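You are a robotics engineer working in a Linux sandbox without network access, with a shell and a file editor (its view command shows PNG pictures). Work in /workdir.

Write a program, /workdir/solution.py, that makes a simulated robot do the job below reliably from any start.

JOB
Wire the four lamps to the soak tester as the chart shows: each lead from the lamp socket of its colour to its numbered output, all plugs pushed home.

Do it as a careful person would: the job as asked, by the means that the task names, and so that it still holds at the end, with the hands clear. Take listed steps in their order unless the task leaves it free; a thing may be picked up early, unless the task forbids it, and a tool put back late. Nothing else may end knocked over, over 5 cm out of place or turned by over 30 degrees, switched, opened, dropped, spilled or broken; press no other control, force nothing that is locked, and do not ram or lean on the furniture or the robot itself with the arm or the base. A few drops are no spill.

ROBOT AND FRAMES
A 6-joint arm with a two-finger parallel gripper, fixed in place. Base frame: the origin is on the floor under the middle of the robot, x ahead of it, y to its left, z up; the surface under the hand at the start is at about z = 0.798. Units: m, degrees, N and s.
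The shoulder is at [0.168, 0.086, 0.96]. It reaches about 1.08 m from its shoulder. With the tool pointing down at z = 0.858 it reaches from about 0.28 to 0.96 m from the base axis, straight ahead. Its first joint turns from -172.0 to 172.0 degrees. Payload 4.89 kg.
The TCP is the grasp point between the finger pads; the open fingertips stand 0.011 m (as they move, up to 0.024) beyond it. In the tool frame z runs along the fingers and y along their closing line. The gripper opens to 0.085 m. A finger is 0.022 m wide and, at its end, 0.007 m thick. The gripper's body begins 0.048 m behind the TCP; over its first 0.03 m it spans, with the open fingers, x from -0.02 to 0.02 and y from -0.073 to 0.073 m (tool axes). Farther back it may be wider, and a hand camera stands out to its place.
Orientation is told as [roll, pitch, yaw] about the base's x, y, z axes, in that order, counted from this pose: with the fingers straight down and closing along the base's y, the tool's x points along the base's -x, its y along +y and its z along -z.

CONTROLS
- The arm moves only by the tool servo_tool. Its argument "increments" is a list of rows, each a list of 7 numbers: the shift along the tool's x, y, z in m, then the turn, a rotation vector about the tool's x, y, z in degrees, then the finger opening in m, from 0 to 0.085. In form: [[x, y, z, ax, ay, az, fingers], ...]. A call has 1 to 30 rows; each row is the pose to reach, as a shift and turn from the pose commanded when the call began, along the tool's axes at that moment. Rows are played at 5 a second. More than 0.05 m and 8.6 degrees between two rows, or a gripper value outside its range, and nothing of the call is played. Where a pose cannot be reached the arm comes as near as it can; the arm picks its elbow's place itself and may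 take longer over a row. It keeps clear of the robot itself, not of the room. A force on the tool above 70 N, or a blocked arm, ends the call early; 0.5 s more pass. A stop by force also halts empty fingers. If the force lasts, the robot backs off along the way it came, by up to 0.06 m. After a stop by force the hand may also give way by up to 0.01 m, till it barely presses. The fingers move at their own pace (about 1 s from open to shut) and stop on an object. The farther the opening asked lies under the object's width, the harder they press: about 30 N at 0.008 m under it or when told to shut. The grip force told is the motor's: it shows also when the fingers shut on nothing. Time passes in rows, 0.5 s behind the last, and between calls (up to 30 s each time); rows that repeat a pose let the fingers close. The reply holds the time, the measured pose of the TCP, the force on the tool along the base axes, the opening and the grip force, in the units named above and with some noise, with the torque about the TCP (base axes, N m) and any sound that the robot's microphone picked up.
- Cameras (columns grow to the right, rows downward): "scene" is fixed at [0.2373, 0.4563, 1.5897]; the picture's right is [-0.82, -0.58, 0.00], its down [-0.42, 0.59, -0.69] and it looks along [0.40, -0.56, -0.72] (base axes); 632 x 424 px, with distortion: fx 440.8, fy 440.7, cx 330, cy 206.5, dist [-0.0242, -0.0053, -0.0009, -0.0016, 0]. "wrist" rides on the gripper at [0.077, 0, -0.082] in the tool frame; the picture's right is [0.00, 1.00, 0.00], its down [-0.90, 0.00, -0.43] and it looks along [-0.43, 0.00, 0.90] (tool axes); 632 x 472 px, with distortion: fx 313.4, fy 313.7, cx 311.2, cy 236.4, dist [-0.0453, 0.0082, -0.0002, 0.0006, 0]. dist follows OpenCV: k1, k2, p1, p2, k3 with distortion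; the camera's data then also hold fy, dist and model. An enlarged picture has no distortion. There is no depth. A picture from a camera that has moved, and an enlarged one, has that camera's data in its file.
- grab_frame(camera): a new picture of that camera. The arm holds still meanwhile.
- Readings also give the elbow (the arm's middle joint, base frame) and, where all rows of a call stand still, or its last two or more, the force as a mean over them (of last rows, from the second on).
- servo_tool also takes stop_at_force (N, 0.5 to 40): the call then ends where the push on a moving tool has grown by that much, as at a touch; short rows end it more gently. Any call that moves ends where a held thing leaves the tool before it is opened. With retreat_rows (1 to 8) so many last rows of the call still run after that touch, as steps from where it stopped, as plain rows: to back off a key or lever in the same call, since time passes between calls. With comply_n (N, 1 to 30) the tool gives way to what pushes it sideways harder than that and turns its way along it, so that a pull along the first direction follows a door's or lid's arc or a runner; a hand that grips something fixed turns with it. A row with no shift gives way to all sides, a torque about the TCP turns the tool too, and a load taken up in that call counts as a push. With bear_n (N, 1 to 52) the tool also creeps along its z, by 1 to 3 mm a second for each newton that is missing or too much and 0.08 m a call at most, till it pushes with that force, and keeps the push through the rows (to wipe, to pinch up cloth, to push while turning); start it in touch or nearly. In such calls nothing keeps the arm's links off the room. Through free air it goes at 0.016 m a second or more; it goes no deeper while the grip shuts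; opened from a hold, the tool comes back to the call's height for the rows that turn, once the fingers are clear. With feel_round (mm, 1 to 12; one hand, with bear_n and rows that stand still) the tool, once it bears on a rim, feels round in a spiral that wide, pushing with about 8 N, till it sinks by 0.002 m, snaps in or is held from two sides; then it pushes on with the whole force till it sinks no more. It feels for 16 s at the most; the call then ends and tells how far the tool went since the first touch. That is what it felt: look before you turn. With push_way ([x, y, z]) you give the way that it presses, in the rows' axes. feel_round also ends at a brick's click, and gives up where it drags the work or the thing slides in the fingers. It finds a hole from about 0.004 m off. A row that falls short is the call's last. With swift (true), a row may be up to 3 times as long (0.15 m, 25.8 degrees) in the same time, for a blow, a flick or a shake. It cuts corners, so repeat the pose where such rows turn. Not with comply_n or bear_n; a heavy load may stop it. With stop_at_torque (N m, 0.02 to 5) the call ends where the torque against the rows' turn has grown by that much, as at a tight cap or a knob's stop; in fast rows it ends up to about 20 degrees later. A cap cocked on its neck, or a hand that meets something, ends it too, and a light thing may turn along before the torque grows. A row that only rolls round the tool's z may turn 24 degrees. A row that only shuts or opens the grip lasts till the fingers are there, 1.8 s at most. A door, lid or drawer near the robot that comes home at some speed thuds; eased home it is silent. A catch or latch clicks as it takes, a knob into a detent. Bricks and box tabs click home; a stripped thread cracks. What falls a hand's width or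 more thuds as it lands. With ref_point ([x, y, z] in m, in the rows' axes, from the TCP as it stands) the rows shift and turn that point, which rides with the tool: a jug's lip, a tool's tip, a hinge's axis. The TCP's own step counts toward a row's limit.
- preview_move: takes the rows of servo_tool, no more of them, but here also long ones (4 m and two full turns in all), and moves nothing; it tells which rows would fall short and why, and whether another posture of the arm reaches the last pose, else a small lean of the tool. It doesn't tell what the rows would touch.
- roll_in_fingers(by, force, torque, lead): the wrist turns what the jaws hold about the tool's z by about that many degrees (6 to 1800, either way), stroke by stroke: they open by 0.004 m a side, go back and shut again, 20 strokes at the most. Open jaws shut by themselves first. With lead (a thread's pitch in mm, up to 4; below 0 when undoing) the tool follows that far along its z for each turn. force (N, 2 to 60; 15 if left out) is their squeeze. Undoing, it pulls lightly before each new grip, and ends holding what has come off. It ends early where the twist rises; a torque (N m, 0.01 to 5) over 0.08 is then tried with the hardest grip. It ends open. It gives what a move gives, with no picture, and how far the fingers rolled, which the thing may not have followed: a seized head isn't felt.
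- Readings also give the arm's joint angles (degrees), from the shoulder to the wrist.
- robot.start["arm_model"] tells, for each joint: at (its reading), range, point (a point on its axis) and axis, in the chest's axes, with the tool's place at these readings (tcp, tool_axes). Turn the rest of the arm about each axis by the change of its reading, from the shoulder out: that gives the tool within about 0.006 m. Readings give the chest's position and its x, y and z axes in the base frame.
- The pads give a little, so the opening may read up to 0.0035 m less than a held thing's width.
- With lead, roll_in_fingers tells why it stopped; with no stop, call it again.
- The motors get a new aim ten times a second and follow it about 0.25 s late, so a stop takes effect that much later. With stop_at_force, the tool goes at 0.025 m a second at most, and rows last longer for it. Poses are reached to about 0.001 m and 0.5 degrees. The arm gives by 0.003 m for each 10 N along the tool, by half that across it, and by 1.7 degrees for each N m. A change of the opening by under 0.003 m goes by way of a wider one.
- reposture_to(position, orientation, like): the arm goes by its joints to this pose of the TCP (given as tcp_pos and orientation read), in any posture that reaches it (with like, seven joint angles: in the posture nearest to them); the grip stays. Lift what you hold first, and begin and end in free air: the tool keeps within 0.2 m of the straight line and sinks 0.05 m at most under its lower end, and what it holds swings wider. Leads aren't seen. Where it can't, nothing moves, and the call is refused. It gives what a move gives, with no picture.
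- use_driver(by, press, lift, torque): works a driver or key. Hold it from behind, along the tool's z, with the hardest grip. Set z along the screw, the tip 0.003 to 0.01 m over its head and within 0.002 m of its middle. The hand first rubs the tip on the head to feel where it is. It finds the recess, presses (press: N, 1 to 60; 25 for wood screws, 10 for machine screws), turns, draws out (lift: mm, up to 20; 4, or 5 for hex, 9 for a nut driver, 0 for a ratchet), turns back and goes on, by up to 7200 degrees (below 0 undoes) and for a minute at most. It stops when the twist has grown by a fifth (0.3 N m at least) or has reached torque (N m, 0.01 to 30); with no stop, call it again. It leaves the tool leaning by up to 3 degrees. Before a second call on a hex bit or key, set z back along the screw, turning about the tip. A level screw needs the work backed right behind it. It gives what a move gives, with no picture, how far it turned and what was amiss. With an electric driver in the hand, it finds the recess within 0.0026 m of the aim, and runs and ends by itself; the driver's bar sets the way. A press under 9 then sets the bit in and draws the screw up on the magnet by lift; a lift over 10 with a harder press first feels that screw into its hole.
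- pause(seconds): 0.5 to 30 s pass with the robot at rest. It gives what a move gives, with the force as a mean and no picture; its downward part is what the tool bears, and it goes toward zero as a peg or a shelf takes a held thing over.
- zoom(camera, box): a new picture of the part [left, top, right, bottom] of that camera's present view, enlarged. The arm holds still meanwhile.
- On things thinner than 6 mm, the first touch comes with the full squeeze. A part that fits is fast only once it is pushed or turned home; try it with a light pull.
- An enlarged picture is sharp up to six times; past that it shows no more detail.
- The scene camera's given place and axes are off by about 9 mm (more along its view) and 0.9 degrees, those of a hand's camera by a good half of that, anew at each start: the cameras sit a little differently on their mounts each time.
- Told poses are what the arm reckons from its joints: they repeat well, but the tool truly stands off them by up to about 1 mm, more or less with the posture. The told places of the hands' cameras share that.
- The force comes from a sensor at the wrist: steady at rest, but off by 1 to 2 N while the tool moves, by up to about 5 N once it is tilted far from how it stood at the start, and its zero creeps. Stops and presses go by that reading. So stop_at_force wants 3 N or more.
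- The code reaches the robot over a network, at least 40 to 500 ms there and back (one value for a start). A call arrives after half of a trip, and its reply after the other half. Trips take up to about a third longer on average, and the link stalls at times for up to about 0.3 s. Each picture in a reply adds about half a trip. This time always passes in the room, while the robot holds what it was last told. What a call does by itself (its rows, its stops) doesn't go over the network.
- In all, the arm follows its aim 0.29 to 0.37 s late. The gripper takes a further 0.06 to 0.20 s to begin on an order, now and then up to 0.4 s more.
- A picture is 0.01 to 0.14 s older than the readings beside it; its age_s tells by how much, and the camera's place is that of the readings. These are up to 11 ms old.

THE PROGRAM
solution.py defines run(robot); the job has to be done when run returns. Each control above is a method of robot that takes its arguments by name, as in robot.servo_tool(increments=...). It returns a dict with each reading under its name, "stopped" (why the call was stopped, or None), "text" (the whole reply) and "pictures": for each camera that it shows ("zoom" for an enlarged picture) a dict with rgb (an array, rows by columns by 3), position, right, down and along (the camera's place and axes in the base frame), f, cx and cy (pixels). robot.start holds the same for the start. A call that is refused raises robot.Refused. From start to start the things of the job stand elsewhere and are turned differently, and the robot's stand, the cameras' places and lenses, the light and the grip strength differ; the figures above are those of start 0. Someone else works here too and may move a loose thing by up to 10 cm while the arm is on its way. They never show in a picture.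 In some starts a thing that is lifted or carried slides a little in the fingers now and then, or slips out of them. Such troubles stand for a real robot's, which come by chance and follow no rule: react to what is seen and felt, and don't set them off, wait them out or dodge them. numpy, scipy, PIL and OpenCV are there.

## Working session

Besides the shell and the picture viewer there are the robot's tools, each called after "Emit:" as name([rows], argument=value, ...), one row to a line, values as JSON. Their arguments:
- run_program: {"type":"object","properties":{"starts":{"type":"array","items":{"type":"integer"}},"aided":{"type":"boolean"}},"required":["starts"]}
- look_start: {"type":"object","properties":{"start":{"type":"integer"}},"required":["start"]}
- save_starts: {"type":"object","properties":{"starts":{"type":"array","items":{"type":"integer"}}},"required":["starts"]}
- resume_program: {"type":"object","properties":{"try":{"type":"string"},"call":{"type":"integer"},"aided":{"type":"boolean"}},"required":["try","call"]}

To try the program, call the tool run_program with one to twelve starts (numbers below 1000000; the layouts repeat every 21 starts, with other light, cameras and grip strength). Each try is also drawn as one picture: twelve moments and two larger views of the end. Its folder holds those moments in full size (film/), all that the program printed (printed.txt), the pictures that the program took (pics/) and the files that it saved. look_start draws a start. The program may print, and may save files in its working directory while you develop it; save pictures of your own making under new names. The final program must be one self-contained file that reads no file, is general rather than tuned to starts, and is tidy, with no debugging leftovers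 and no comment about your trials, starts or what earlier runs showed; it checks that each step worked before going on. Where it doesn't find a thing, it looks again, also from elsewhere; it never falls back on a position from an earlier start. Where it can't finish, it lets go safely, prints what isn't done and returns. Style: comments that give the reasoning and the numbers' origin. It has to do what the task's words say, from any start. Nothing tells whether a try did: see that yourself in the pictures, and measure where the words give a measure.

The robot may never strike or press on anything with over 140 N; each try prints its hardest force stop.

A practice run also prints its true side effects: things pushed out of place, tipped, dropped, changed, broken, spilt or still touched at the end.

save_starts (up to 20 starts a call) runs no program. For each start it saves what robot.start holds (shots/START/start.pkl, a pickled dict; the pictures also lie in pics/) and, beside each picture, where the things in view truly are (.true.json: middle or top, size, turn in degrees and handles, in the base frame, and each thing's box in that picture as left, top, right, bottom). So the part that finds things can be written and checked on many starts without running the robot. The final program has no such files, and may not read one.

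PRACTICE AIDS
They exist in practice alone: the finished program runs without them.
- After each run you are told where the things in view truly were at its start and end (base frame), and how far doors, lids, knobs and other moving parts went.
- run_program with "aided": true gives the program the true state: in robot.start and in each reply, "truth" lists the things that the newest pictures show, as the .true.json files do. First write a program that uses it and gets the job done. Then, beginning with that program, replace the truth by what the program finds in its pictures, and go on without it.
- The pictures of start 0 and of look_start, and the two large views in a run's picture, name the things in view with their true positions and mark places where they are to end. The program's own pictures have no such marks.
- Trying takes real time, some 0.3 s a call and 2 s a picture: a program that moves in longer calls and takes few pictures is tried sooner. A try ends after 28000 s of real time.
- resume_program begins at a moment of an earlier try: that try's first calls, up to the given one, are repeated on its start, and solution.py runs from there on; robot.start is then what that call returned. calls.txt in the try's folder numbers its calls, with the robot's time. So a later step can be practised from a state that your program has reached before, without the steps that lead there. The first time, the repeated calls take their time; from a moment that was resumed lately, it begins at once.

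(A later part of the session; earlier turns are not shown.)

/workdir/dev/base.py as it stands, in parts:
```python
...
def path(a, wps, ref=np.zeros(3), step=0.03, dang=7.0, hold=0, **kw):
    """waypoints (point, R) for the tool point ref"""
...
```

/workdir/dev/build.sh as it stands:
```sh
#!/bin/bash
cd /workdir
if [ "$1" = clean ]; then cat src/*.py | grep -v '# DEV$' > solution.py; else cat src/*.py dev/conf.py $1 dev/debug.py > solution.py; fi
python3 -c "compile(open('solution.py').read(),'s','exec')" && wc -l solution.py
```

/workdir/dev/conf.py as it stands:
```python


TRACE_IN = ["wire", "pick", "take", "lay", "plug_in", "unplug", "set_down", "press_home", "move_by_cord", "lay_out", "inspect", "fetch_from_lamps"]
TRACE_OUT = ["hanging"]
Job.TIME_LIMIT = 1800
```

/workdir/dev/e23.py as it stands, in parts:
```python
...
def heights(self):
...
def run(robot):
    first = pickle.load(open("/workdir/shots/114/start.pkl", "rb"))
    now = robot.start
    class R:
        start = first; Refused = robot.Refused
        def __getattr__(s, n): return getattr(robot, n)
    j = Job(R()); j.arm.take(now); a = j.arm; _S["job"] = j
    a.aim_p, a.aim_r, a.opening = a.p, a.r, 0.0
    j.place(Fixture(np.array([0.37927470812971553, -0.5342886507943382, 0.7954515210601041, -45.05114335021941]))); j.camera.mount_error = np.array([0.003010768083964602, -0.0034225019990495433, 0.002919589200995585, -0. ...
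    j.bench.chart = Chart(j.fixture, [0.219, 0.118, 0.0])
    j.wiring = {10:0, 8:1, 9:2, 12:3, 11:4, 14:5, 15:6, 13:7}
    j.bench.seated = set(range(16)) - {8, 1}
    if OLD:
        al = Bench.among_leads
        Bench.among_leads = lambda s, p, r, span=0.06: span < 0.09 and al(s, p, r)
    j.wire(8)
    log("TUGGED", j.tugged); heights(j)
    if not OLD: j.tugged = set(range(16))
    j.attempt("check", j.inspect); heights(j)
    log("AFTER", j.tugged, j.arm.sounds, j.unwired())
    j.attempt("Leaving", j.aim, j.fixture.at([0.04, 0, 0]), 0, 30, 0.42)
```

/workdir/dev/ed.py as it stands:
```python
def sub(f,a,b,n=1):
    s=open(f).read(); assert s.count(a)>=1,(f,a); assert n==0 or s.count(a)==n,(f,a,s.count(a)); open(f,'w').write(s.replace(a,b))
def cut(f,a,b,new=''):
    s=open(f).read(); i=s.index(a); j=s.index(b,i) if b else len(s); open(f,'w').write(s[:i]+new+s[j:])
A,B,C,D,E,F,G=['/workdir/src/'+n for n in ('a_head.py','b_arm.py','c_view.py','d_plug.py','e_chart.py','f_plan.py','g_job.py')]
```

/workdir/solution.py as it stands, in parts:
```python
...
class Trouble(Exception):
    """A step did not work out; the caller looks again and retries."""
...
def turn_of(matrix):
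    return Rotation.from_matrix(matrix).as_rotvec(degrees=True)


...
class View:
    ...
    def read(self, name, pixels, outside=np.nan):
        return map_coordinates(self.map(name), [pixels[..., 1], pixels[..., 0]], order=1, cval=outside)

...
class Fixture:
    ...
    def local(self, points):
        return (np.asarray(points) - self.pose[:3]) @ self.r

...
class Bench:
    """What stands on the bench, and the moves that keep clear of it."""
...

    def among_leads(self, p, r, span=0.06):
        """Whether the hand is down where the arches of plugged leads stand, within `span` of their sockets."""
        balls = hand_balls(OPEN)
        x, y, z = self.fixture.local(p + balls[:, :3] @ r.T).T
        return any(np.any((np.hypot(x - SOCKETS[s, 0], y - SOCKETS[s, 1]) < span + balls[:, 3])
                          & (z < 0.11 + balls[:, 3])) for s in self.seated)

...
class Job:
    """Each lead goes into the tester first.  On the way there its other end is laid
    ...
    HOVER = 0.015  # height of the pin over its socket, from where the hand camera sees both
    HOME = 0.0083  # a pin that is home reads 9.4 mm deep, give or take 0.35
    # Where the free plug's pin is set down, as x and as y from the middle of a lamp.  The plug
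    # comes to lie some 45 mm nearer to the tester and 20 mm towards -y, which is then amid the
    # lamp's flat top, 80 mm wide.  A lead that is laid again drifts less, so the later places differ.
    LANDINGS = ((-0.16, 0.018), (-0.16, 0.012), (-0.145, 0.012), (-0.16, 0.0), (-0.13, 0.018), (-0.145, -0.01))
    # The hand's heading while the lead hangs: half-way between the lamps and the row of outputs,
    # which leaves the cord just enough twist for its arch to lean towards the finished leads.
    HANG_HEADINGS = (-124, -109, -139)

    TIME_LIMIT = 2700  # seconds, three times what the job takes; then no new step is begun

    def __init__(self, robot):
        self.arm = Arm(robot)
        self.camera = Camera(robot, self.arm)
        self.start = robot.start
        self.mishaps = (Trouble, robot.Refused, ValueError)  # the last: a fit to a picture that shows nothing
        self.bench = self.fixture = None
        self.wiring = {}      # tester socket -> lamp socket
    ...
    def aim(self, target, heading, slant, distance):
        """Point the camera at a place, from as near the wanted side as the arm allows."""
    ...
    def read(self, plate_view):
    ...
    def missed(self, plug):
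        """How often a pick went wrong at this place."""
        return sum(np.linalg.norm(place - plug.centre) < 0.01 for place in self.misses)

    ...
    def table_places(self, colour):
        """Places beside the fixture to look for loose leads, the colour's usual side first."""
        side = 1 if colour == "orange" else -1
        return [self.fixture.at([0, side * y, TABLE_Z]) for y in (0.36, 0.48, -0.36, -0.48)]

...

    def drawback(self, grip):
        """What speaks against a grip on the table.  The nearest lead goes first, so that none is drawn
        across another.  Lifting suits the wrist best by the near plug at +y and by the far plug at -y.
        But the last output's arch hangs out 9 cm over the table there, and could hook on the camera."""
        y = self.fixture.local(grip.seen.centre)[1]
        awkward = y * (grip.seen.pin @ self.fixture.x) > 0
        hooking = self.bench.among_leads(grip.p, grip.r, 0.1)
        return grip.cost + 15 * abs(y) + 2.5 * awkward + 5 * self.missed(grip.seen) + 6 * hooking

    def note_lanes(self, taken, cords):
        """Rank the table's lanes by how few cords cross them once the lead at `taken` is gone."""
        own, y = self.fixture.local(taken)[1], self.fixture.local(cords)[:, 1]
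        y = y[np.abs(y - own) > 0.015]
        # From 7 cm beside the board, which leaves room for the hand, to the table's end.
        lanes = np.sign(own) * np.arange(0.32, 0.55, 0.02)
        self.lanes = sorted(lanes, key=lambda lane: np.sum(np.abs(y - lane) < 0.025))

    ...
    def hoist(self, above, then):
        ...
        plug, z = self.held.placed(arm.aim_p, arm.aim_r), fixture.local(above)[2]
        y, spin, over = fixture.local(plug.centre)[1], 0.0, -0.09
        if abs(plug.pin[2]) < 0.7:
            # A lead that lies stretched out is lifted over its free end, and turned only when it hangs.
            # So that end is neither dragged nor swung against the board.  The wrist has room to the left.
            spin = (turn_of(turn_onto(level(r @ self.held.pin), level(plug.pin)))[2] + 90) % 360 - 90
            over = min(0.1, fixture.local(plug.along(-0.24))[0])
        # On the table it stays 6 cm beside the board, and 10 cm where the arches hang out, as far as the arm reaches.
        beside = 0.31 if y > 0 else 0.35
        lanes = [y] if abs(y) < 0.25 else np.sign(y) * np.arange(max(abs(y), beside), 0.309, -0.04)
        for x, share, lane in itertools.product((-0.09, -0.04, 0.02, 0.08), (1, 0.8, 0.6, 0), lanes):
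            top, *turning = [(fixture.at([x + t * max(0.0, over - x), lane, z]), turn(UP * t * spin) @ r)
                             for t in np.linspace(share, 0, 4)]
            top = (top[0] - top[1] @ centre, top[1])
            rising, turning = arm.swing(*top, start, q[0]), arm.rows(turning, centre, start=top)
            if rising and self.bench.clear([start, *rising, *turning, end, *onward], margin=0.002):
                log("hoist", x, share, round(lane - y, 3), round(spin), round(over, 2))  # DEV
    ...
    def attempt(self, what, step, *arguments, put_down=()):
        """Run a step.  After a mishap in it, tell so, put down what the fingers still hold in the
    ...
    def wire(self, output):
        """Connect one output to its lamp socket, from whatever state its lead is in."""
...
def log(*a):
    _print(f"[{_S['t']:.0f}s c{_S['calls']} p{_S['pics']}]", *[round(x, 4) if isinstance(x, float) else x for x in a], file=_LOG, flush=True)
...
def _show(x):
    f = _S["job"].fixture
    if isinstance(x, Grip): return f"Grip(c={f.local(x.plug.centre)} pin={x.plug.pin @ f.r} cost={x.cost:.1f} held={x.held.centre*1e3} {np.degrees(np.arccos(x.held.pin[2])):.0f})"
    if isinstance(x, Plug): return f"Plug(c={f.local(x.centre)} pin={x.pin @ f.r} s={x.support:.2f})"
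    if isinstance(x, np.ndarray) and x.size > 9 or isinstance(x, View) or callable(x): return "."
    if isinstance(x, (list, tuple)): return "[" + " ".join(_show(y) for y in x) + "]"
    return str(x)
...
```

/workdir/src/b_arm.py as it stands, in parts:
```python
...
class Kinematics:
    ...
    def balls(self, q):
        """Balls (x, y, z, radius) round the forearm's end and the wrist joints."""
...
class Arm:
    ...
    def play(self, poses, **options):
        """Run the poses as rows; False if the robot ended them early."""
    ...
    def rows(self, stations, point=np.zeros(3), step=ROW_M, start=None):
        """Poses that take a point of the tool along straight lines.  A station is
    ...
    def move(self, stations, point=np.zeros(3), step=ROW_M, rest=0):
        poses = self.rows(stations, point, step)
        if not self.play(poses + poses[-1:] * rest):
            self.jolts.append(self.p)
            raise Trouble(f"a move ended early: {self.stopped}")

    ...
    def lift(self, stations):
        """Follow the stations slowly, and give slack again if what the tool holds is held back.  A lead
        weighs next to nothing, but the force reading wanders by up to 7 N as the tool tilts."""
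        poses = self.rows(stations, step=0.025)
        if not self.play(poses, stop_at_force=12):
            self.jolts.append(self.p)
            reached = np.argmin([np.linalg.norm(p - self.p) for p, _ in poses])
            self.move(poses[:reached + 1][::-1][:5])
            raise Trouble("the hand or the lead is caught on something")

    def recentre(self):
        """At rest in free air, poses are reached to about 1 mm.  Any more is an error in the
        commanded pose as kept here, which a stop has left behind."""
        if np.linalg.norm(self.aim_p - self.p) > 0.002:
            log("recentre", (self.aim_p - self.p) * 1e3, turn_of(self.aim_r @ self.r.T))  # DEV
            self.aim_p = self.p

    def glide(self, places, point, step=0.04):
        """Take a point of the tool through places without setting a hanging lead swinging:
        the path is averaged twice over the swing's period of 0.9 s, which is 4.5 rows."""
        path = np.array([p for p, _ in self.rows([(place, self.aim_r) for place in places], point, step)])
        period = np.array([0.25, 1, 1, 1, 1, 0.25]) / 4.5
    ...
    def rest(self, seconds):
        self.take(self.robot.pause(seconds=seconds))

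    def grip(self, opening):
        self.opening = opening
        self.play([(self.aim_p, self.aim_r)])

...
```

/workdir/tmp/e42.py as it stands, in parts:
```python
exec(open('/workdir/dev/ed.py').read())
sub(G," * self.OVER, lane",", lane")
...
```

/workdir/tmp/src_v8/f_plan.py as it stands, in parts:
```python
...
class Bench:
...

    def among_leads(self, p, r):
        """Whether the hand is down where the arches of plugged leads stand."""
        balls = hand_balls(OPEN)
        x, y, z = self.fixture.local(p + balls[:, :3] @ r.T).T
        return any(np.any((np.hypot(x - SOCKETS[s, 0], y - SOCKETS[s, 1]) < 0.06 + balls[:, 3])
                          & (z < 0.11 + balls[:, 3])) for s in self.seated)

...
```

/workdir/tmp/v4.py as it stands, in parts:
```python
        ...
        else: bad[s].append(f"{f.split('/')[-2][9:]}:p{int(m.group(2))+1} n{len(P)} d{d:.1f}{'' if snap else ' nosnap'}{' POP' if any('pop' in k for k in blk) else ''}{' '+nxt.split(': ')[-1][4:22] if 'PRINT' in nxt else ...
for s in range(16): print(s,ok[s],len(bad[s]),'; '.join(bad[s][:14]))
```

Emit:
resume_program(try="037_start114", call=415, aided=true)

```text
start 114: the program ran to its end; ended at 883 s after 94 calls; force stops 0; side effects: none; picture: runs/039_start114/film.png
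truly, at the start (base frame, m): orange test lead middle [0.558, -0.279, 0.743]; orange plug middle [0.455, -0.175, 0.747], turned -136.0 degrees; orange plug middle [0.66, -0.385, 0.747], turned -136.0 degrees; blue test lead middle [0.133, -0.709, 0.743]; blue plug middle [0.026, -0.609, 0.747], turned -133.0 degrees; blue plug middle [0.241, -0.809, 0.747], turned -133.0 degrees; orange test lead middle [0.589, -0.254, 0.743]; orange plug middle [0.491, -0.149, 0.747], turned -137.0 degrees; orange plug middle [0.689, -0.358, 0.747], turned -137.0 degrees; blue test lead middle [0.179, -0.797, 0.743]; blue plug middle [0.082, -0.69, 0.747], turned -137.0 degrees; blue plug middle [0.277, -0.902, 0.747], turned -137.0 degrees; orange test lead middle [0.708, -0.315, 0.743]; orange plug middle [0.613, -0.202, 0.747], turned -140.0 degrees; orange plug middle [0.801, -0.428, 0.747], turned -140.0 degrees; blue test lead middle [0.105, -0.795, 0.743]
truly, at the end (base frame, m): orange test lead middle [0.247, -0.713, 0.852]; orange plug middle [0.287, -0.739, 0.813], turned 175.0 degrees; orange plug middle [0.272, -0.64, 0.808], turned 30.0 degrees; blue test lead middle [0.519, -0.458, 0.88]; blue plug middle [0.584, -0.442, 0.813], turned 158.0 degrees; blue plug middle [0.485, -0.428, 0.808], turned 35.0 degrees; orange test lead middle [0.39, -0.582, 0.879]; orange plug middle [0.456, -0.569, 0.813], turned 166.0 degrees; orange plug middle [0.357, -0.555, 0.808], turned 22.0 degrees; blue test lead middle [0.294, -0.689, 0.873]; blue plug middle [0.23, -0.682, 0.808], turned -177.0 degrees; blue plug middle [0.371, -0.654, 0.813], turned -8.0 degrees; orange test lead middle [0.483, -0.502, 0.881]; orange plug middle [0.541, -0.484, 0.813], turned 167.0 degrees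; orange plug middle [0.442, -0.47, 0.808], turned 29.0 degrees; blue test lead middle [0.295, -0.672, 0.862]
```

```bash
cd /workdir; cut -c1-260 runs/039_start114/log.txt | grep -v -E "push|ring|held:"
```

```text
[0s c0 p0] > wire 8
[752s c3 p1] table [('Plug(c=[ 0.099 -0.292 -0.048] pin=[0.977 0.213 0.021] s=0.00)', 3.8), ('Plug(c=[-0.197 -0.304 -0.049] pin=[-0.999 -0.041  0.   ] s=0.00)', 0.0)]
[752s c3 p1] > pick Grip(c=[-0.197 -0.304 -0.049] pin=[-0.999 -0.041  0.   ] cost=0.0 held=[-3.129  0.    22.501] 40) 8
[757s c6 p2] pick sees Plug(c=[-0.196 -0.303 -0.049] pin=[-0.999 -0.036  0.   ] s=1.00) ['TRUE c=[-0.197 -0.304 -0.047] yaw=2 tilt=90']
[757s c6 p2] > take Grip(c=[-0.196 -0.303 -0.049] pin=[-0.999 -0.036  0.   ] cost=0.0 held=[-3.129 -0.    22.501] 40)
[762s c9 p2] closed 0.0147 [0.11 0.96 1.8 ]
[762s c9 p2] > lay 8 0
[762s c10 p2] hoist -0.09 0.8 -0.007 178 0.04
[788s c13 p2] laying 0 -124 [ 0.24  -0.595 -0.767]
[795s c15 p3] < hanging [-0.053  0.025 -0.216]
[803s c18 p3] > plug_in 8
[805s c19 p3] recentre [-1.207  3.139  0.815] [-0.061  0.109  0.085]
[811s c24 p4] SOUND heard: snap
[819s c31 p5] top ['TRUE c=[-0.128  0.177  0.019] yaw=333 tilt=90']
[824s c34 p6] side Plug(c=[-0.127  0.178  0.02 ] pin=[-0.897  0.441 -0.008] s=0.86)
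[824s c34 p6] > pick Grip(c=[-0.127  0.178  0.02 ] pin=[-0.897  0.441 -0.008] cost=0.0 held=[-3.129  0.    22.501] 40) 1 [. .]
[829s c37 p7] pick sees Plug(c=[-0.127  0.177  0.019] pin=[-0.893  0.449 -0.   ] s=0.83) ['TRUE c=[-0.128  0.177  0.019] yaw=153 tilt=90']
[829s c37 p7] > take Grip(c=[-0.127  0.177  0.019] pin=[-0.893  0.449 -0.   ] cost=0.0 held=[-3.129 -0.    22.501] 40)
[833s c40 p7] closed 0.0147 [-0.53 -0.38  1.9 ]
[839s c44 p7] > plug_in 1
[848s c52 p9] SOUND heard: snap
[852s c56 p9] TUGGED set()
[859s c65 p12] HEIGHTS [(1, (808.0, 1)), (2, (808.0, 1)), (4, (808.0, 1)), (6, (808.0, 0)), (7, (808.0, 0)), (8, (813.0, 0)), (9, (813.0, 0)), (11, (813.0, 0)), (13, (813.0, 0)), (15, (813.0, 0))]
[859s c65 p12] > inspect
[862s c68 p13] inspect 0 45 0.18 {}
[864s c71 p14] inspect 0 45 0.06 {10: {None}}
[866s c74 p15] inspect 0 45 -0.06 {12: {None}}
[869s c77 p16] inspect 0 45 -0.18 {}
[872s c80 p17] inspect -30 42 0.06 {}
[874s c83 p18] inspect -30 42 -0.06 {}
[874s c83 p18] verdict 0 set() set() set()
[881s c92 p21] HEIGHTS [(1, (808.0, 1)), (2, (808.0, 1)), (4, (808.0, 1)), (6, (808.0, 0)), (7, (808.0, 0)), (8, (813.0, 0)), (9, (813.0, 0)), (11, (813.0, 0)), (13, (813.0, 0)), (15, (813.0, 0))]
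[881s c92 p21] AFTER set() Counter({'snap': 2}) []
[883s c94 p21] END real 1573
```

```bash
cd /workdir; python3 - <<'E'
exec(open('dev/ed.py').read())
f='/workdir/dev/e23.py'
sub(f,"""        al = Bench.among_leads
        Bench.among_leads = lambda s, p, r, span=0.06: span < 0.09 and al(s, p, r)
""","""        db = Job.drawback; n = [0]
        def far(s, g):
            n[0] += 1; log("drawback", _show(g), db(s, g), s.bench.among_leads(g.p, g.r, 0.1))
            return db(s, g) - (20 if n[0] <= 2 and g.seen.pin @ s.fixture.x > 0 else 0)
        Job.drawback = far
""")
sub(f,"""    log("AFTER",""","""    for s in range(16):
        j.attempt("press", j.press_home, s)
    heights(j); j.attempt("check", j.inspect)
    log("AFTER",""")
E
dev/build.sh dev/e23.py; sed -i 's/beside = 0.31 if y > 0 else 0.35/beside = 0.31/' solution.py
```

```text
2024 solution.py
```

Emit:
resume_program(try="037_start114", call=415, aided=true)

```text
start 114: the program ran to its end; ended at 1363 s after 414 calls; force stops 0; side effects: none; picture: runs/040_start114/film.png
truly, at the start (base frame, m): orange test lead middle [0.558, -0.279, 0.743]; orange plug middle [0.455, -0.175, 0.747], turned -136.0 degrees; orange plug middle [0.66, -0.385, 0.747], turned -136.0 degrees; blue test lead middle [0.133, -0.709, 0.743]; blue plug middle [0.026, -0.609, 0.747], turned -133.0 degrees; blue plug middle [0.241, -0.809, 0.747], turned -133.0 degrees; orange test lead middle [0.589, -0.254, 0.743]; orange plug middle [0.491, -0.149, 0.747], turned -137.0 degrees; orange plug middle [0.689, -0.358, 0.747], turned -137.0 degrees; blue test lead middle [0.179, -0.797, 0.743]; blue plug middle [0.082, -0.69, 0.747], turned -137.0 degrees; blue plug middle [0.277, -0.902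, 0.747], turned -137.0 degrees; orange test lead middle [0.708, -0.315, 0.743]; orange plug middle [0.613, -0.202, 0.747], turned -140.0 degrees; orange plug middle [0.801, -0.428, 0.747], turned -140.0 degrees; blue test lead middle [0.105, -0.795, 0.743]
truly, at the end (base frame, m): orange test lead middle [0.247, -0.705, 0.868]; orange plug middle [0.287, -0.739, 0.814], turned 174.0 degrees; orange plug middle [0.273, -0.64, 0.809], turned 28.0 degrees; blue test lead middle [0.512, -0.475, 0.849]; blue plug middle [0.583, -0.443, 0.814], turned -141.0 degrees; blue plug middle [0.485, -0.428, 0.809], turned -73.0 degrees; orange test lead middle [0.386, -0.601, 0.846]; orange plug middle [0.455, -0.57, 0.814], turned 167.0 degrees; orange plug middle [0.357, -0.555, 0.808], turned 21.0 degrees; blue test lead middle [0.293, -0.689, 0.854]; blue plug middle [0.23, -0.682, 0.808], turned -176.0 degrees; blue plug middle [0.372, -0.654, 0.813], turned -7.0 degrees; orange test lead middle [0.482, -0.519, 0.859]; orange plug middle [0.541, -0.485, 0.813], turned 167.0 degrees; orange plug middle [0.442, -0.47, 0.808], turned 28.0 degrees; blue test lead middle [0.297, -0.676, 0.856]
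Output 1: the free end cannot be gripped where it lies.
```

```bash
cd /workdir; cut -c1-260 $(ls -d runs/04*_start114 | tail -1)/log.txt | grep -v -E "ring|held:|> take|inspect "
```

```text
[0s c0 p0] > wire 8
[752s c3 p1] table [('Plug(c=[ 0.099 -0.292 -0.048] pin=[0.977 0.211 0.021] s=0.00)', 3.8), ('Plug(c=[-0.197 -0.304 -0.049] pin=[-0.999 -0.043  0.   ] s=0.00)', 0.0)]
[752s c3 p1] drawback Grip(c=[ 0.099 -0.292 -0.048] pin=[0.977 0.211 0.021] cost=3.8 held=[-5.427 -0.    24.43 ] 40) 14.1909 True
[752s c3 p1] drawback Grip(c=[-0.197 -0.304 -0.049] pin=[-0.999 -0.043  0.   ] cost=0.0 held=[-3.129 -0.    22.501] 40) 13.0547 True
[752s c3 p1] > pick Grip(c=[ 0.099 -0.292 -0.048] pin=[0.977 0.211 0.021] cost=3.8 held=[-5.427 -0.    24.43 ] 40) 8
[757s c6 p2] pick sees Plug(c=[ 0.098 -0.293 -0.049] pin=[0.999 0.036 0.   ] s=1.00) ['TRUE c=[ 0.097 -0.293 -0.047] yaw=2 tilt=90']
[760s c8 p2] STOP stopped in row 7: the force on the tool changed by as much as was asked; the commanded pose now lies on the row's line, as far along as the tool got
[762s c9 p2] closed 0.0147 [-0.15  0.97 -2.04]
[762s c9 p2] > lay 8 0
[762s c10 p2] hoist -0.09 1 -0.019 8 -0.14
[768s c11 p2] STOP stopped in row 7: the force on the tool changed by as much as was asked; the commanded pose now lies on the row's line, as far along as the tool got
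[770s c12 p2] PRINT Output 1: the hand or the lead is caught on something.
[771s c13 p2] > lay_out
[771s c14 p2] hoist -0.09 0 -0.019 -23 -0.14
[803s c20 p2] STOP stopped in row 7: the force on the tool changed by as much as was asked; the commanded pose now lies on the row's line, as far along as the tool got
[809s c26 p3] table [None, ('Plug(c=[-0.15  -0.396 -0.049] pin=[-0.997  0.082  0.   ] s=0.00)', 0.5)]
[809s c26 p3] drawback Grip(c=[-0.15  -0.396 -0.049] pin=[-0.997  0.082  0.   ] cost=0.5 held=[-2.614  0.    22.722] 43) 8.9368 False
[809s c26 p3] > pick Grip(c=[-0.15  -0.396 -0.049] pin=[-0.997  0.082  0.   ] cost=0.5 held=[-2.614  0.    22.722] 43) 8
[814s c29 p4] pick sees Plug(c=[-0.148 -0.395 -0.049] pin=[-0.995  0.096  0.   ] s=0.95) ['TRUE c=[-0.149 -0.395 -0.047] yaw=178 tilt=90']
[819s c32 p4] closed 0.0147 [-1.16  0.46  2.25]
[819s c32 p4] > lay 8 1
[819s c33 p4] hoist -0.09 0.8 0.08 169 0.09
[846s c36 p4] laying 0 -124 [ 0.255 -0.632 -0.731]
[852s c38 p5] < hanging [-0.052  0.018 -0.21 ]
[861s c41 p5] > plug_in 8
[862s c42 p5] recentre [ 3.148 -1.795 -5.355] [-0.437  0.747 -0.325]
[866s c45 p6] push 4.5 [-0.375  0.603 -3.36 ] [-2.76  1.64  1.76]
[867s c46 p6] push 7.0 [-0.411  0.31  -4.53 ] [-3.15  2.02  4.64]
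[869s c47 p6] SOUND heard: snap
[869s c47 p6] push 15.5 [ -0.295   0.311 -10.038] [-5.36  2.71 10.03]
[870s c48 p6] push 11.0 [ -0.349   0.258 -10.06 ] [-3.18  1.52  1.88]
[877s c54 p7] top ['TRUE c=[-0.11   0.124  0.009] yaw=227 tilt=79']
[882s c57 p8] side Plug(c=[-0.11   0.122  0.007] pin=[-0.949 -0.313  0.041] s=0.58)
[882s c57 p8] PRINT Output 1: the free end cannot be gripped where it lies.
[887s c61 p8] > unplug 8
[895s c66 p8] closed 0.0147 [-1.46  1.29 -1.97]
[897s c67 p8] SOUND heard: pop
[897s c67 p8] > lay 8 2
[897s c68 p8] hoist -0.09 1 0.0 0 -0.09
[914s c71 p8] laying 0 -124 [ 0.239 -0.592 -0.769]
[921s c73 p9] < hanging [-0.052  0.018 -0.21 ]
[929s c76 p9] > plug_in 8
[934s c80 p10] push 4.5 [-0.437  0.492 -2.7  ] [-2.93  1.92  2.34]
[936s c81 p10] push 7.0 [-0.187  0.57  -3.87 ] [-4.23  2.18  4.1 ]
[937s c82 p10] SOUND heard: snap
[937s c82 p10] push 15.5 [-0.122  0.325 -9.308] [-5.48  3.06 10.62]
[939s c83 p10] push 10.3 [-0.165  0.371 -9.327] [-3.44  1.26  0.74]
[946s c89 p11] top ['TRUE c=[-0.138  0.172  0.019] yaw=204 tilt=90']
[950s c92 p12] side Plug(c=[-0.137  0.172  0.018] pin=[-0.914 -0.406  0.002] s=0.97)
[950s c92 p12] > pick Grip(c=[-0.137  0.172  0.018] pin=[-0.914 -0.406  0.002] cost=0.7 held=[-3.895 -0.    23.144] 40) 1 [. .]
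[956s c95 p13] pick sees Plug(c=[-0.137  0.172  0.018] pin=[-0.915 -0.404  0.002] s=0.89) ['TRUE c=[-0.138  0.172  0.019] yaw=24 tilt=90']
[961s c98 p13] closed 0.0147 [-0.09  0.89  0.43]
[966s c102 p13] > plug_in 1
[973s c108 p15] push 4.5 [ 1.169 -0.002 -2.797] [ 0.22 -1.81  2.67]
[974s c109 p15] push 7.0 [ 0.747  0.069 -4.428] [-1.52 -0.28  5.39]
[976s c110 p15] SOUND heard: snap
[976s c110 p15] push 15.5 [ 1.019  0.097 -9.573] [-3.95  2.23 13.04]
[978s c111 p15] push 10.6 [ 0.959  0.14  -9.628] [-3.72  0.04  3.17]
[981s c114 p15] TUGGED {5, 6, 7, 13, 14, 15}
[988s c123 p18] HEIGHTS [(1, (809.0, 2)), (2, (808.0, 1)), (4, (808.0, 1)), (6, (810.0, 5)), (7, (808.0, 0)), (8, (813.0, 1)), (9, (813.0, 0)), (11, (813.0, 0)), (13, (813.0, 0)), (15, (815.0, 4))]
[988s c123 p18] > inspect
[1012s c150 p27] verdict 0 set() set() set()
[1012s c150 p27] > press_home 5
[1020s c155 p27] closed 0.0147 [-0.75  0.64 -1.81]
[1023s c156 p27] push 18.0 [ 1.765 -0.122 -8.428] [-3.55  6.1  23.3 ]
[1024s c157 p27] push 9.4 [ 1.665 -0.117 -8.444] [-1.83  1.31  6.14]
[1028s c160 p27] > press_home 6
[1034s c165 p27] closed 0.0151 [ 0.14 -0.13 -1.68]
[1036s c166 p27] push 18.0 [ 2.288 -0.188 -9.965] [-4.19  6.02 22.07]
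[1038s c167 p27] push 11.0 [ 2.169 -0.109 -9.945] [-1.7   1.47  6.7 ]
[1041s c170 p27] > press_home 7
[1048s c175 p27] closed 0.0147 [-0.25  0.02 -1.54]
[1050s c176 p27] push 18.0 [ 1.873 -0.335 -9.332] [-2.93  5.55 23.4 ]
[1052s c177 p27] push 10.3 [ 1.828 -0.225 -9.239] [-4.    1.69  7.95]
[1055s c180 p27] > press_home 13
[1063s c185 p27] closed 0.0147 [-0.65  0.86 -2.09]
[1065s c186 p27] push 18.0 [ 1.622 -0.146 -8.463] [-5.34  2.97 20.19]
[1066s c187 p27] push 9.5 [ 1.462 -0.091 -8.444] [-5.1   1.31  5.41]
[1070s c190 p27] > press_home 14
[1076s c195 p27] closed 0.0147 [-0.86  0.67 -2.49]
[1079s c196 p27] push 18.0 [ 1.622 -0.02  -7.578] [-4.72  4.   21.79]
[1081s c197 p27] push 8.6 [ 1.503 -0.097 -7.449] [-5.15  1.29  4.91]
[1084s c200 p27] > press_home 15
[1091s c205 p27] closed 0.0147 [ 0.84  0.84 -1.74]
[1093s c206 p27] push 18.0 [ 1.908 -0.097 -8.431] [-4.12  6.74 22.08]
[1095s c207 p27] push 9.4 [ 1.889 -0.149 -8.349] [-3.64  2.27  6.06]
[1106s c219 p30] HEIGHTS [(1, (809.0, 2)), (2, (808.0, 1)), (4, (808.0, 0)), (6, (808.0, 2)), (7, (808.0, 1)), (8, (813.0, 1)), (9, (813.0, 0)), (11, (813.0, 1)), (13, (813.0, 1)), (15, (813.0, 1))]
[1106s c219 p30] > press_home 0
[1114s c224 p30] closed 0.0147 [-0.91 -0.84 -2.2 ]
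[1116s c225 p30] push 18.0 [ 0.933 -0.019 -8.753] [-3.27  0.15 17.6 ]
[1118s c226 p30] push 9.8 [ 0.754 -0.02  -8.799] [-0.54 -0.64  1.26]
[1121s c229 p30] > press_home 1
[1128s c234 p30] closed 0.0147 [ 0.05  0.64 -1.74]
[1130s c235 p30] push 18.0 [ 0.785 -0.047 -7.804] [-2.63  2.39 20.62]
[1132s c236 p30] push 8.8 [ 0.701  0.035 -7.765] [-1.78  0.61  0.15]
[1135s c239 p30] > press_home 2
[1141s c244 p30] closed 0.0147 [ 0.15  0.47 -1.74]
[1144s c245 p30] push 18.0 [ 0.944  0.024 -9.267] [-2.36  2.35 18.85]
[1145s c246 p30] push 10.3 [ 0.84   0.105 -9.24 ] [-1.98  0.66  2.08]
[1149s c249 p30] > press_home 3
[1155s c254 p30] closed 0.0147 [-0.17  1.03 -2.17]
[1158s c255 p30] push 18.0 [ 1.217 -0.123 -8.32 ] [-2.17  3.   21.87]
[1159s c256 p30] push 9.3 [ 1.184 -0.043 -8.284] [-1.81  1.22  4.35]
[1163s c259 p30] > press_home 4
[1169s c264 p30] closed 0.0147 [ 0.33  1.02 -2.28]
[1171s c265 p30] push 18.0 [ 1.784 -0.18  -8.965] [-1.22  4.1  22.19]
[1173s c266 p30] push 10.0 [ 1.608 -0.1   -8.95 ] [-1.61  1.24  4.57]
[1176s c269 p30] > press_home 5
[1183s c274 p30] closed 0.0147 [ 0.51  1.02 -2.17]
[1185s c275 p30] push 18.0 [ 1.438  0.167 -8.998] [-2.99  6.92 21.59]
[1187s c276 p30] push 10.0 [ 1.329  0.105 -8.912] [-1.71  2.09  5.66]
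[1190s c279 p30] > press_home 6
[1196s c284 p30] closed 0.0147 [ 1.13  0.63 -2.15]
[1199s c285 p30] push 18.0 [ 2.006 -0.146 -9.761] [-2.93  5.36 19.5 ]
[1200s c286 p30] push 10.8 [ 1.818 -0.168 -9.746] [-1.31  1.1   5.62]
[1204s c289 p30] > press_home 7
[1210s c294 p30] closed 0.0147 [ 0.42 -0.14 -1.95]
[1213s c295 p30] push 18.0 [ 2.067 -0.302 -9.139] [-3.44  5.66 23.92]
[1214s c296 p30] push 10.1 [ 2.031 -0.395 -9.079] [-4.16  4.38  8.52]
[1218s c299 p30] > press_home 8
[1226s c304 p30] closed 0.0151 [-0.94  1.17 -2.49]
[1229s c305 p30] push 18.0 [ 0.502 -0.324 -7.359] [-5.82  2.43 17.82]
[1230s c306 p30] push 8.4 [ 0.28  -0.394 -7.403] [-2.43 -0.97 -0.79]
[1234s c309 p30] > press_home 9
[1241s c314 p30] closed 0.0147 [-0.81  0.42 -1.87]
[1243s c315 p30] push 18.0 [ 1.038 -0.142 -7.871] [-6.5   2.51 17.29]
[1245s c316 p30] push 8.9 [ 0.829 -0.168 -7.865] [-4.66  0.65 -0.35]
[1248s c319 p30] > press_home 10
[1255s c324 p30] closed 0.0147 [0.18 3.44 0.19]
[1257s c325 p30] push 18.0 [ 1.05  -0.074 -7.146] [-3.53  3.11 18.58]
[1259s c326 p30] push 8.1 [ 0.763 -0.118 -7.128] [-1.5   1.74  2.05]
[1263s c329 p30] > press_home 11
[1269s c334 p30] closed 0.0147 [ 0.74  1.04 -2.53]
[1272s c335 p30] push 18.0 [ 0.822 -0.178 -9.364] [-6.11  2.13 17.18]
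[1273s c336 p30] push 10.4 [ 0.67  -0.201 -9.442] [-4.82  1.34  1.85]
[1277s c339 p30] > press_home 12
[1283s c344 p30] closed 0.0147 [-0.23  0.72 -2.47]
[1286s c345 p30] push 18.0 [ 1.359 -0.125 -7.882] [-5.46  3.23 21.06]
[1288s c346 p30] push 8.9 [ 1.332 -0.083 -7.752] [-5.03  1.16  4.46]
[1291s c349 p30] > press_home 13
[1298s c354 p30] closed 0.0147 [ 1.45  3.26 -1.22]
[1300s c355 p30] push 18.0 [ 1.771  0.049 -8.093] [-4.37  4.38 20.99]
[1302s c356 p30] push 9.1 [ 1.62  -0.002 -8.075] [-3.33  2.28  4.58]
[1305s c359 p30] > press_home 14
[1312s c364 p30] closed 0.0147 [ 0.74  1.56 -2.59]
[1314s c365 p30] push 18.0 [ 1.899  0.066 -8.08 ] [-4.37  5.81 20.99]
[1316s c366 p30] push 9.1 [ 1.748  0.159 -8.05 ] [-3.87  1.72  4.48]
[1319s c369 p30] > press_home 15
[1326s c374 p30] closed 0.0147 [ 0.33  1.04 -2.39]
[1328s c375 p30] push 18.0 [ 1.901 -0.246 -8.565] [-3.59  4.33 21.15]
[1330s c376 p30] push 9.6 [ 1.81  -0.159 -8.515] [-4.02  2.13  6.55]
[1341s c388 p33] HEIGHTS [(1, (809.0, 2)), (2, (808.0, 0)), (4, (808.0, 1)), (6, (809.0, 2)), (7, (808.0, 1)), (8, (814.0, 3)), (9, (813.0, 1)), (11, (814.0, 3)), (13, (813.0, 2)), (15, (814.0, 2))]
[1341s c388 p33] > inspect
[1360s c412 p41] verdict 0 set() set() set()
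[1360s c412 p41] AFTER set() Counter({'snap': 3}) []
[1363s c414 p41] END real 1474
```

```bash
cd /workdir; grep -h "> take" runs/03[06]_*/log.txt | sed -E 's/.*c=\[ *([-0-9.]+) +([-0-9.]+) +([-0-9.]+) *\] pin=\[ *([-0-9.]+).*/\1 \2 \3 \4/' | awk '$3<-0.04 && $2<-0.25 && $2>-0.345 {print $1,$2,($4>0?"far":"near")}' | sort -n | tr '\n' ';'
python3 - <<'E'
exec(open('dev/ed.py').read())
sub(F,'''    def among_leads(self, p, r, span=0.06):
        """Whether the hand is down where the arches of plugged leads stand, within `span` of their sockets."""
''','''    def among_leads(self, p, r):
        """Whether the hand is down where the arches of plugged leads stand."""
''')
sub(F,"< span + balls[:, 3])","< 0.06 + balls[:, 3])")
cut(G,"    def drawback(self, grip):","    def note_lanes",'''    def drawback(self, grip):
        """What speaks against a grip on the table.  The nearest lead goes first, so that none is drawn
        across another.  Lifting suits the wrist best by the near plug at +y and by the far plug at -y.
        But the last output's arch hangs out over the table, and may hook on a hand that is under it."""
        x, y, _ = self.fixture.local(grip.seen.centre)
        awkward = y * (grip.seen.pin @ self.fixture.x) > 0
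        hooking = np.hypot(x - self.OVERHANG[0], y - self.OVERHANG[1]) < 0.075
        return grip.cost + 15 * abs(y) + 2.5 * awkward + 5 * self.missed(grip.seen) + 6 * hooking

''')
sub(G,"""    HANG_HEADINGS = (-124, -109, -139)
""","""    HANG_HEADINGS = (-124, -109, -139)
    OVERHANG = (0.06, -0.29)  # x and y to which the last output's arch then leans out, as pictures show it
""")
cut(B,"        poses = self.rows(stations, step=0.025)\n","    def recentre",'''        path = self.rows(stations, step=0.001)
        if not self.play(self.rows(stations, step=0.025), stop_at_force=12):
            self.jolts.append(self.p)
            reached = np.argmin([np.linalg.norm(p - self.p) for p, _ in path])
            if "on the row's line" in self.stopped:
                self.aim_p, self.aim_r = path[reached]
            self.move(path[reached::-25][:5])
            raise Trouble("the hand or the lead is caught on something")

''')
sub(B,'''        """At rest in free air, poses are reached to about 1 mm.  Any more is an error in the
        commanded pose as kept here, which a stop has left behind."""
''','''        """At rest in free air, poses are reached to about 1 mm and 0.5 degrees.  Any more is an
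        error in the commanded pose as kept here, which a stop has left behind."""
''')
sub(B,"""            self.aim_p = self.p

""","""            self.aim_p = self.p
        if np.linalg.norm(turn_of(self.aim_r.T @ self.r)) > 0.6:
            log("recentre turn", turn_of(self.aim_r.T @ self.r))  # DEV
            self.aim_r = self.r

""")
f='/workdir/dev/e23.py'
sub(f,", s.bench.among_leads(g.p, g.r, 0.1))",")")
cut(f,"    j.wire(8)\n","","""    j.attempt("a", j.first_end, 8, None, 0, put_down=[lambda: None])
    a.rest(1.0); log("ERR", (a.aim_p - a.p) * 1e3, turn_of(a.aim_r.T @ a.r), j.tugged, j.fixture.local(a.p))
    j.attempt("b", j.lay_out)
    j.aim(j.table_places("blue")[0], -90, 18, 0.35)
    a.rest(1.0); log("ERR", (a.aim_p - a.p) * 1e3, turn_of(a.aim_r.T @ a.r), j.tugged)
""")
E
grep -n -A12 "def recentre" src/b_arm.py; dev/build.sh clean; python3 dev/lint.py; cp solution.py tmp/sol_next.py; dev/build.sh dev/e23.py;  sed -i 's/beside = 0.31 if y > 0 else 0.35/beside = 0.31/' solution.py
```

```text
-0.224 -0.314 near;-0.214 -0.31 near;-0.204 -0.325 near;-0.204 -0.341 near;-0.203 -0.306 near;-0.196 -0.303 near;-0.187 -0.333 near;-0.186 -0.344 near;-0.182 -0.292 near;-0.176 -0.286 near;-0.166 -0.292 near;-0.165 -0.306 near;-0.144 -0.335 near;-0.137 -0.291 near;-0.121 -0.296 near;-0.118 -0.297 near;-0.11 -0.301 near;-0.108 -0.306 near;-0.104 -0.328 near;-0.09 -0.285 near;-0.089 -0.303 near;-0.087 -0.283 near;-0.087 -0.283 near;-0.086 -0.292 near;-0.085 -0.301 near;-0.08 -0.281 near;-0.079 -0.287 near;-0.076 -0.288 near;-0.063 -0.295 near;0.058 -0.342 far;0.06 -0.343 far;0.083 -0.344 far;0.084 -0.335 far;0.093 -0.306 far;0.094 -0.322 far;0.097 -0.292 far;0.102 -0.318 far;0.104 -0.329 far;0.106 -0.34 far;0.106 -0.34 far;0.106 -0.34 far;0.111 -0.285 far;0.111 -0.316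 far;0.112 -0.319 far;0.118 -0.292 far;0.128 -0.329 far;0.139 -0.302 far;0.14 -0.339 far;0.149 -0.335 far;0.151 -0.334 far;0.155 -0.305 far;0.18 -0.292 far;0.188 -0.333 far;0.199 -0.303 far;0.199 -0.32 far;0.2 -0.3 far;0.2 -0.317 far;0.205 -0.295 far;0.21 -0.288 far;0.211 -0.261 far;0.211 -0.284 far;0.212 -0.26 far;0.213 -0.267 far;209:    def recentre(self):
210-        """At rest in free air, poses are reached to about 1 mm and 0.5 degrees.  Any more is an
211-        error in the commanded pose as kept here, which a stop has left behind."""
212-        if np.linalg.norm(self.aim_p - self.p) > 0.002:
213-            log("recentre", (self.aim_p - self.p) * 1e3, turn_of(self.aim_r @ self.r.T))  # DEV
214-            self.aim_p = self.p
215-        if np.linalg.norm(turn_of(self.aim_r.T @ self.r)) > 0.6:
216-            log("recentre turn", turn_of(self.aim_r.T @ self.r))  # DEV
217-            self.aim_r = self.r
218-
219-    def glide(self, places, point, step=0.04):
220-        """Take a point of the tool through places without setting a hanging lead swinging:
221-        the path is averaged twice over the swing's period of 0.9 s, which is 4.5 rows."""
1906 solution.py
2025 solution.py
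```

```bash
cd /workdir && ls && ls runs | tail -15 && cat dev/build.sh && cat dev/e23.py && wc -l src/*.py
```

```text
dev
log.txt
pics
runs
shots
solution.py
src
start0
tmp
036_start59
037_start105
037_start106
037_start107
037_start108
037_start109
037_start110
037_start111
037_start112
037_start113
037_start114
037_start115
037_start20
039_start114
040_start114
#!/bin/bash
cd /workdir
if [ "$1" = clean ]; then cat src/*.py | grep -v '# DEV$' > solution.py; else cat src/*.py dev/conf.py $1 dev/debug.py > solution.py; fi
python3 -c "compile(open('solution.py').read(),'s','exec')" && wc -l solution.py

import pickle
OLD = True
def heights(self):
    f = self.fixture; out = {}
    for y in (0.15, 0.0, -0.15):
        self.picture(f.at([0.04, y, 0.025]), 0, 30, 0.27, 0.065)
        for t in _S["reply"].get("truth", []):
            if "plug" in t["name"]:
                d = np.linalg.norm(f.sockets + 0.013 * UP - t["centre"], axis=1)
                if d.min() < 0.01: out[int(d.argmin())] = (round(float(t["centre"][2]) * 1e3, 1), t["tilt"])
    log("HEIGHTS", sorted(out.items()))
def run(robot):
    first = pickle.load(open("/workdir/shots/114/start.pkl", "rb"))
    now = robot.start
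    class R:
        start = first; Refused = robot.Refused
        def __getattr__(s, n): return getattr(robot, n)
    j = Job(R()); j.arm.take(now); a = j.arm; _S["job"] = j
    a.aim_p, a.aim_r, a.opening = a.p, a.r, 0.0
    j.place(Fixture(np.array([0.37927470812971553, -0.5342886507943382, 0.7954515210601041, -45.05114335021941]))); j.camera.mount_error = np.array([0.003010768083964602, -0.0034225019990495433, 0.002919589200995585, -0.7836919717842642, 0.8781325979356429, 0.6995893199922385])
    j.bench.chart = Chart(j.fixture, [0.219, 0.118, 0.0])
    j.wiring = {10:0, 8:1, 9:2, 12:3, 11:4, 14:5, 15:6, 13:7}
    j.bench.seated = set(range(16)) - {8, 1}
    if OLD:
        db = Job.drawback; n = [0]
        def far(s, g):
            n[0] += 1; log("drawback", _show(g), db(s, g))
            return db(s, g) - (20 if n[0] <= 2 and g.seen.pin @ s.fixture.x > 0 else 0)
        Job.drawback = far
    j.attempt("a", j.first_end, 8, None, 0, put_down=[lambda: None])
    a.rest(1.0); log("ERR", (a.aim_p - a.p) * 1e3, turn_of(a.aim_r.T @ a.r), j.tugged, j.fixture.local(a.p))
    j.attempt("b", j.lay_out)
    j.aim(j.table_places("blue")[0], -90, 18, 0.35)
    a.rest(1.0); log("ERR", (a.aim_p - a.p) * 1e3, turn_of(a.aim_r.T @ a.r), j.tugged)
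    83 src/a_head.py
   251 src/b_arm.py
   278 src/c_view.py
   281 src/d_plug.py
    86 src/e_chart.py
   178 src/f_plan.py
   765 src/g_job.py
  1922 total
```

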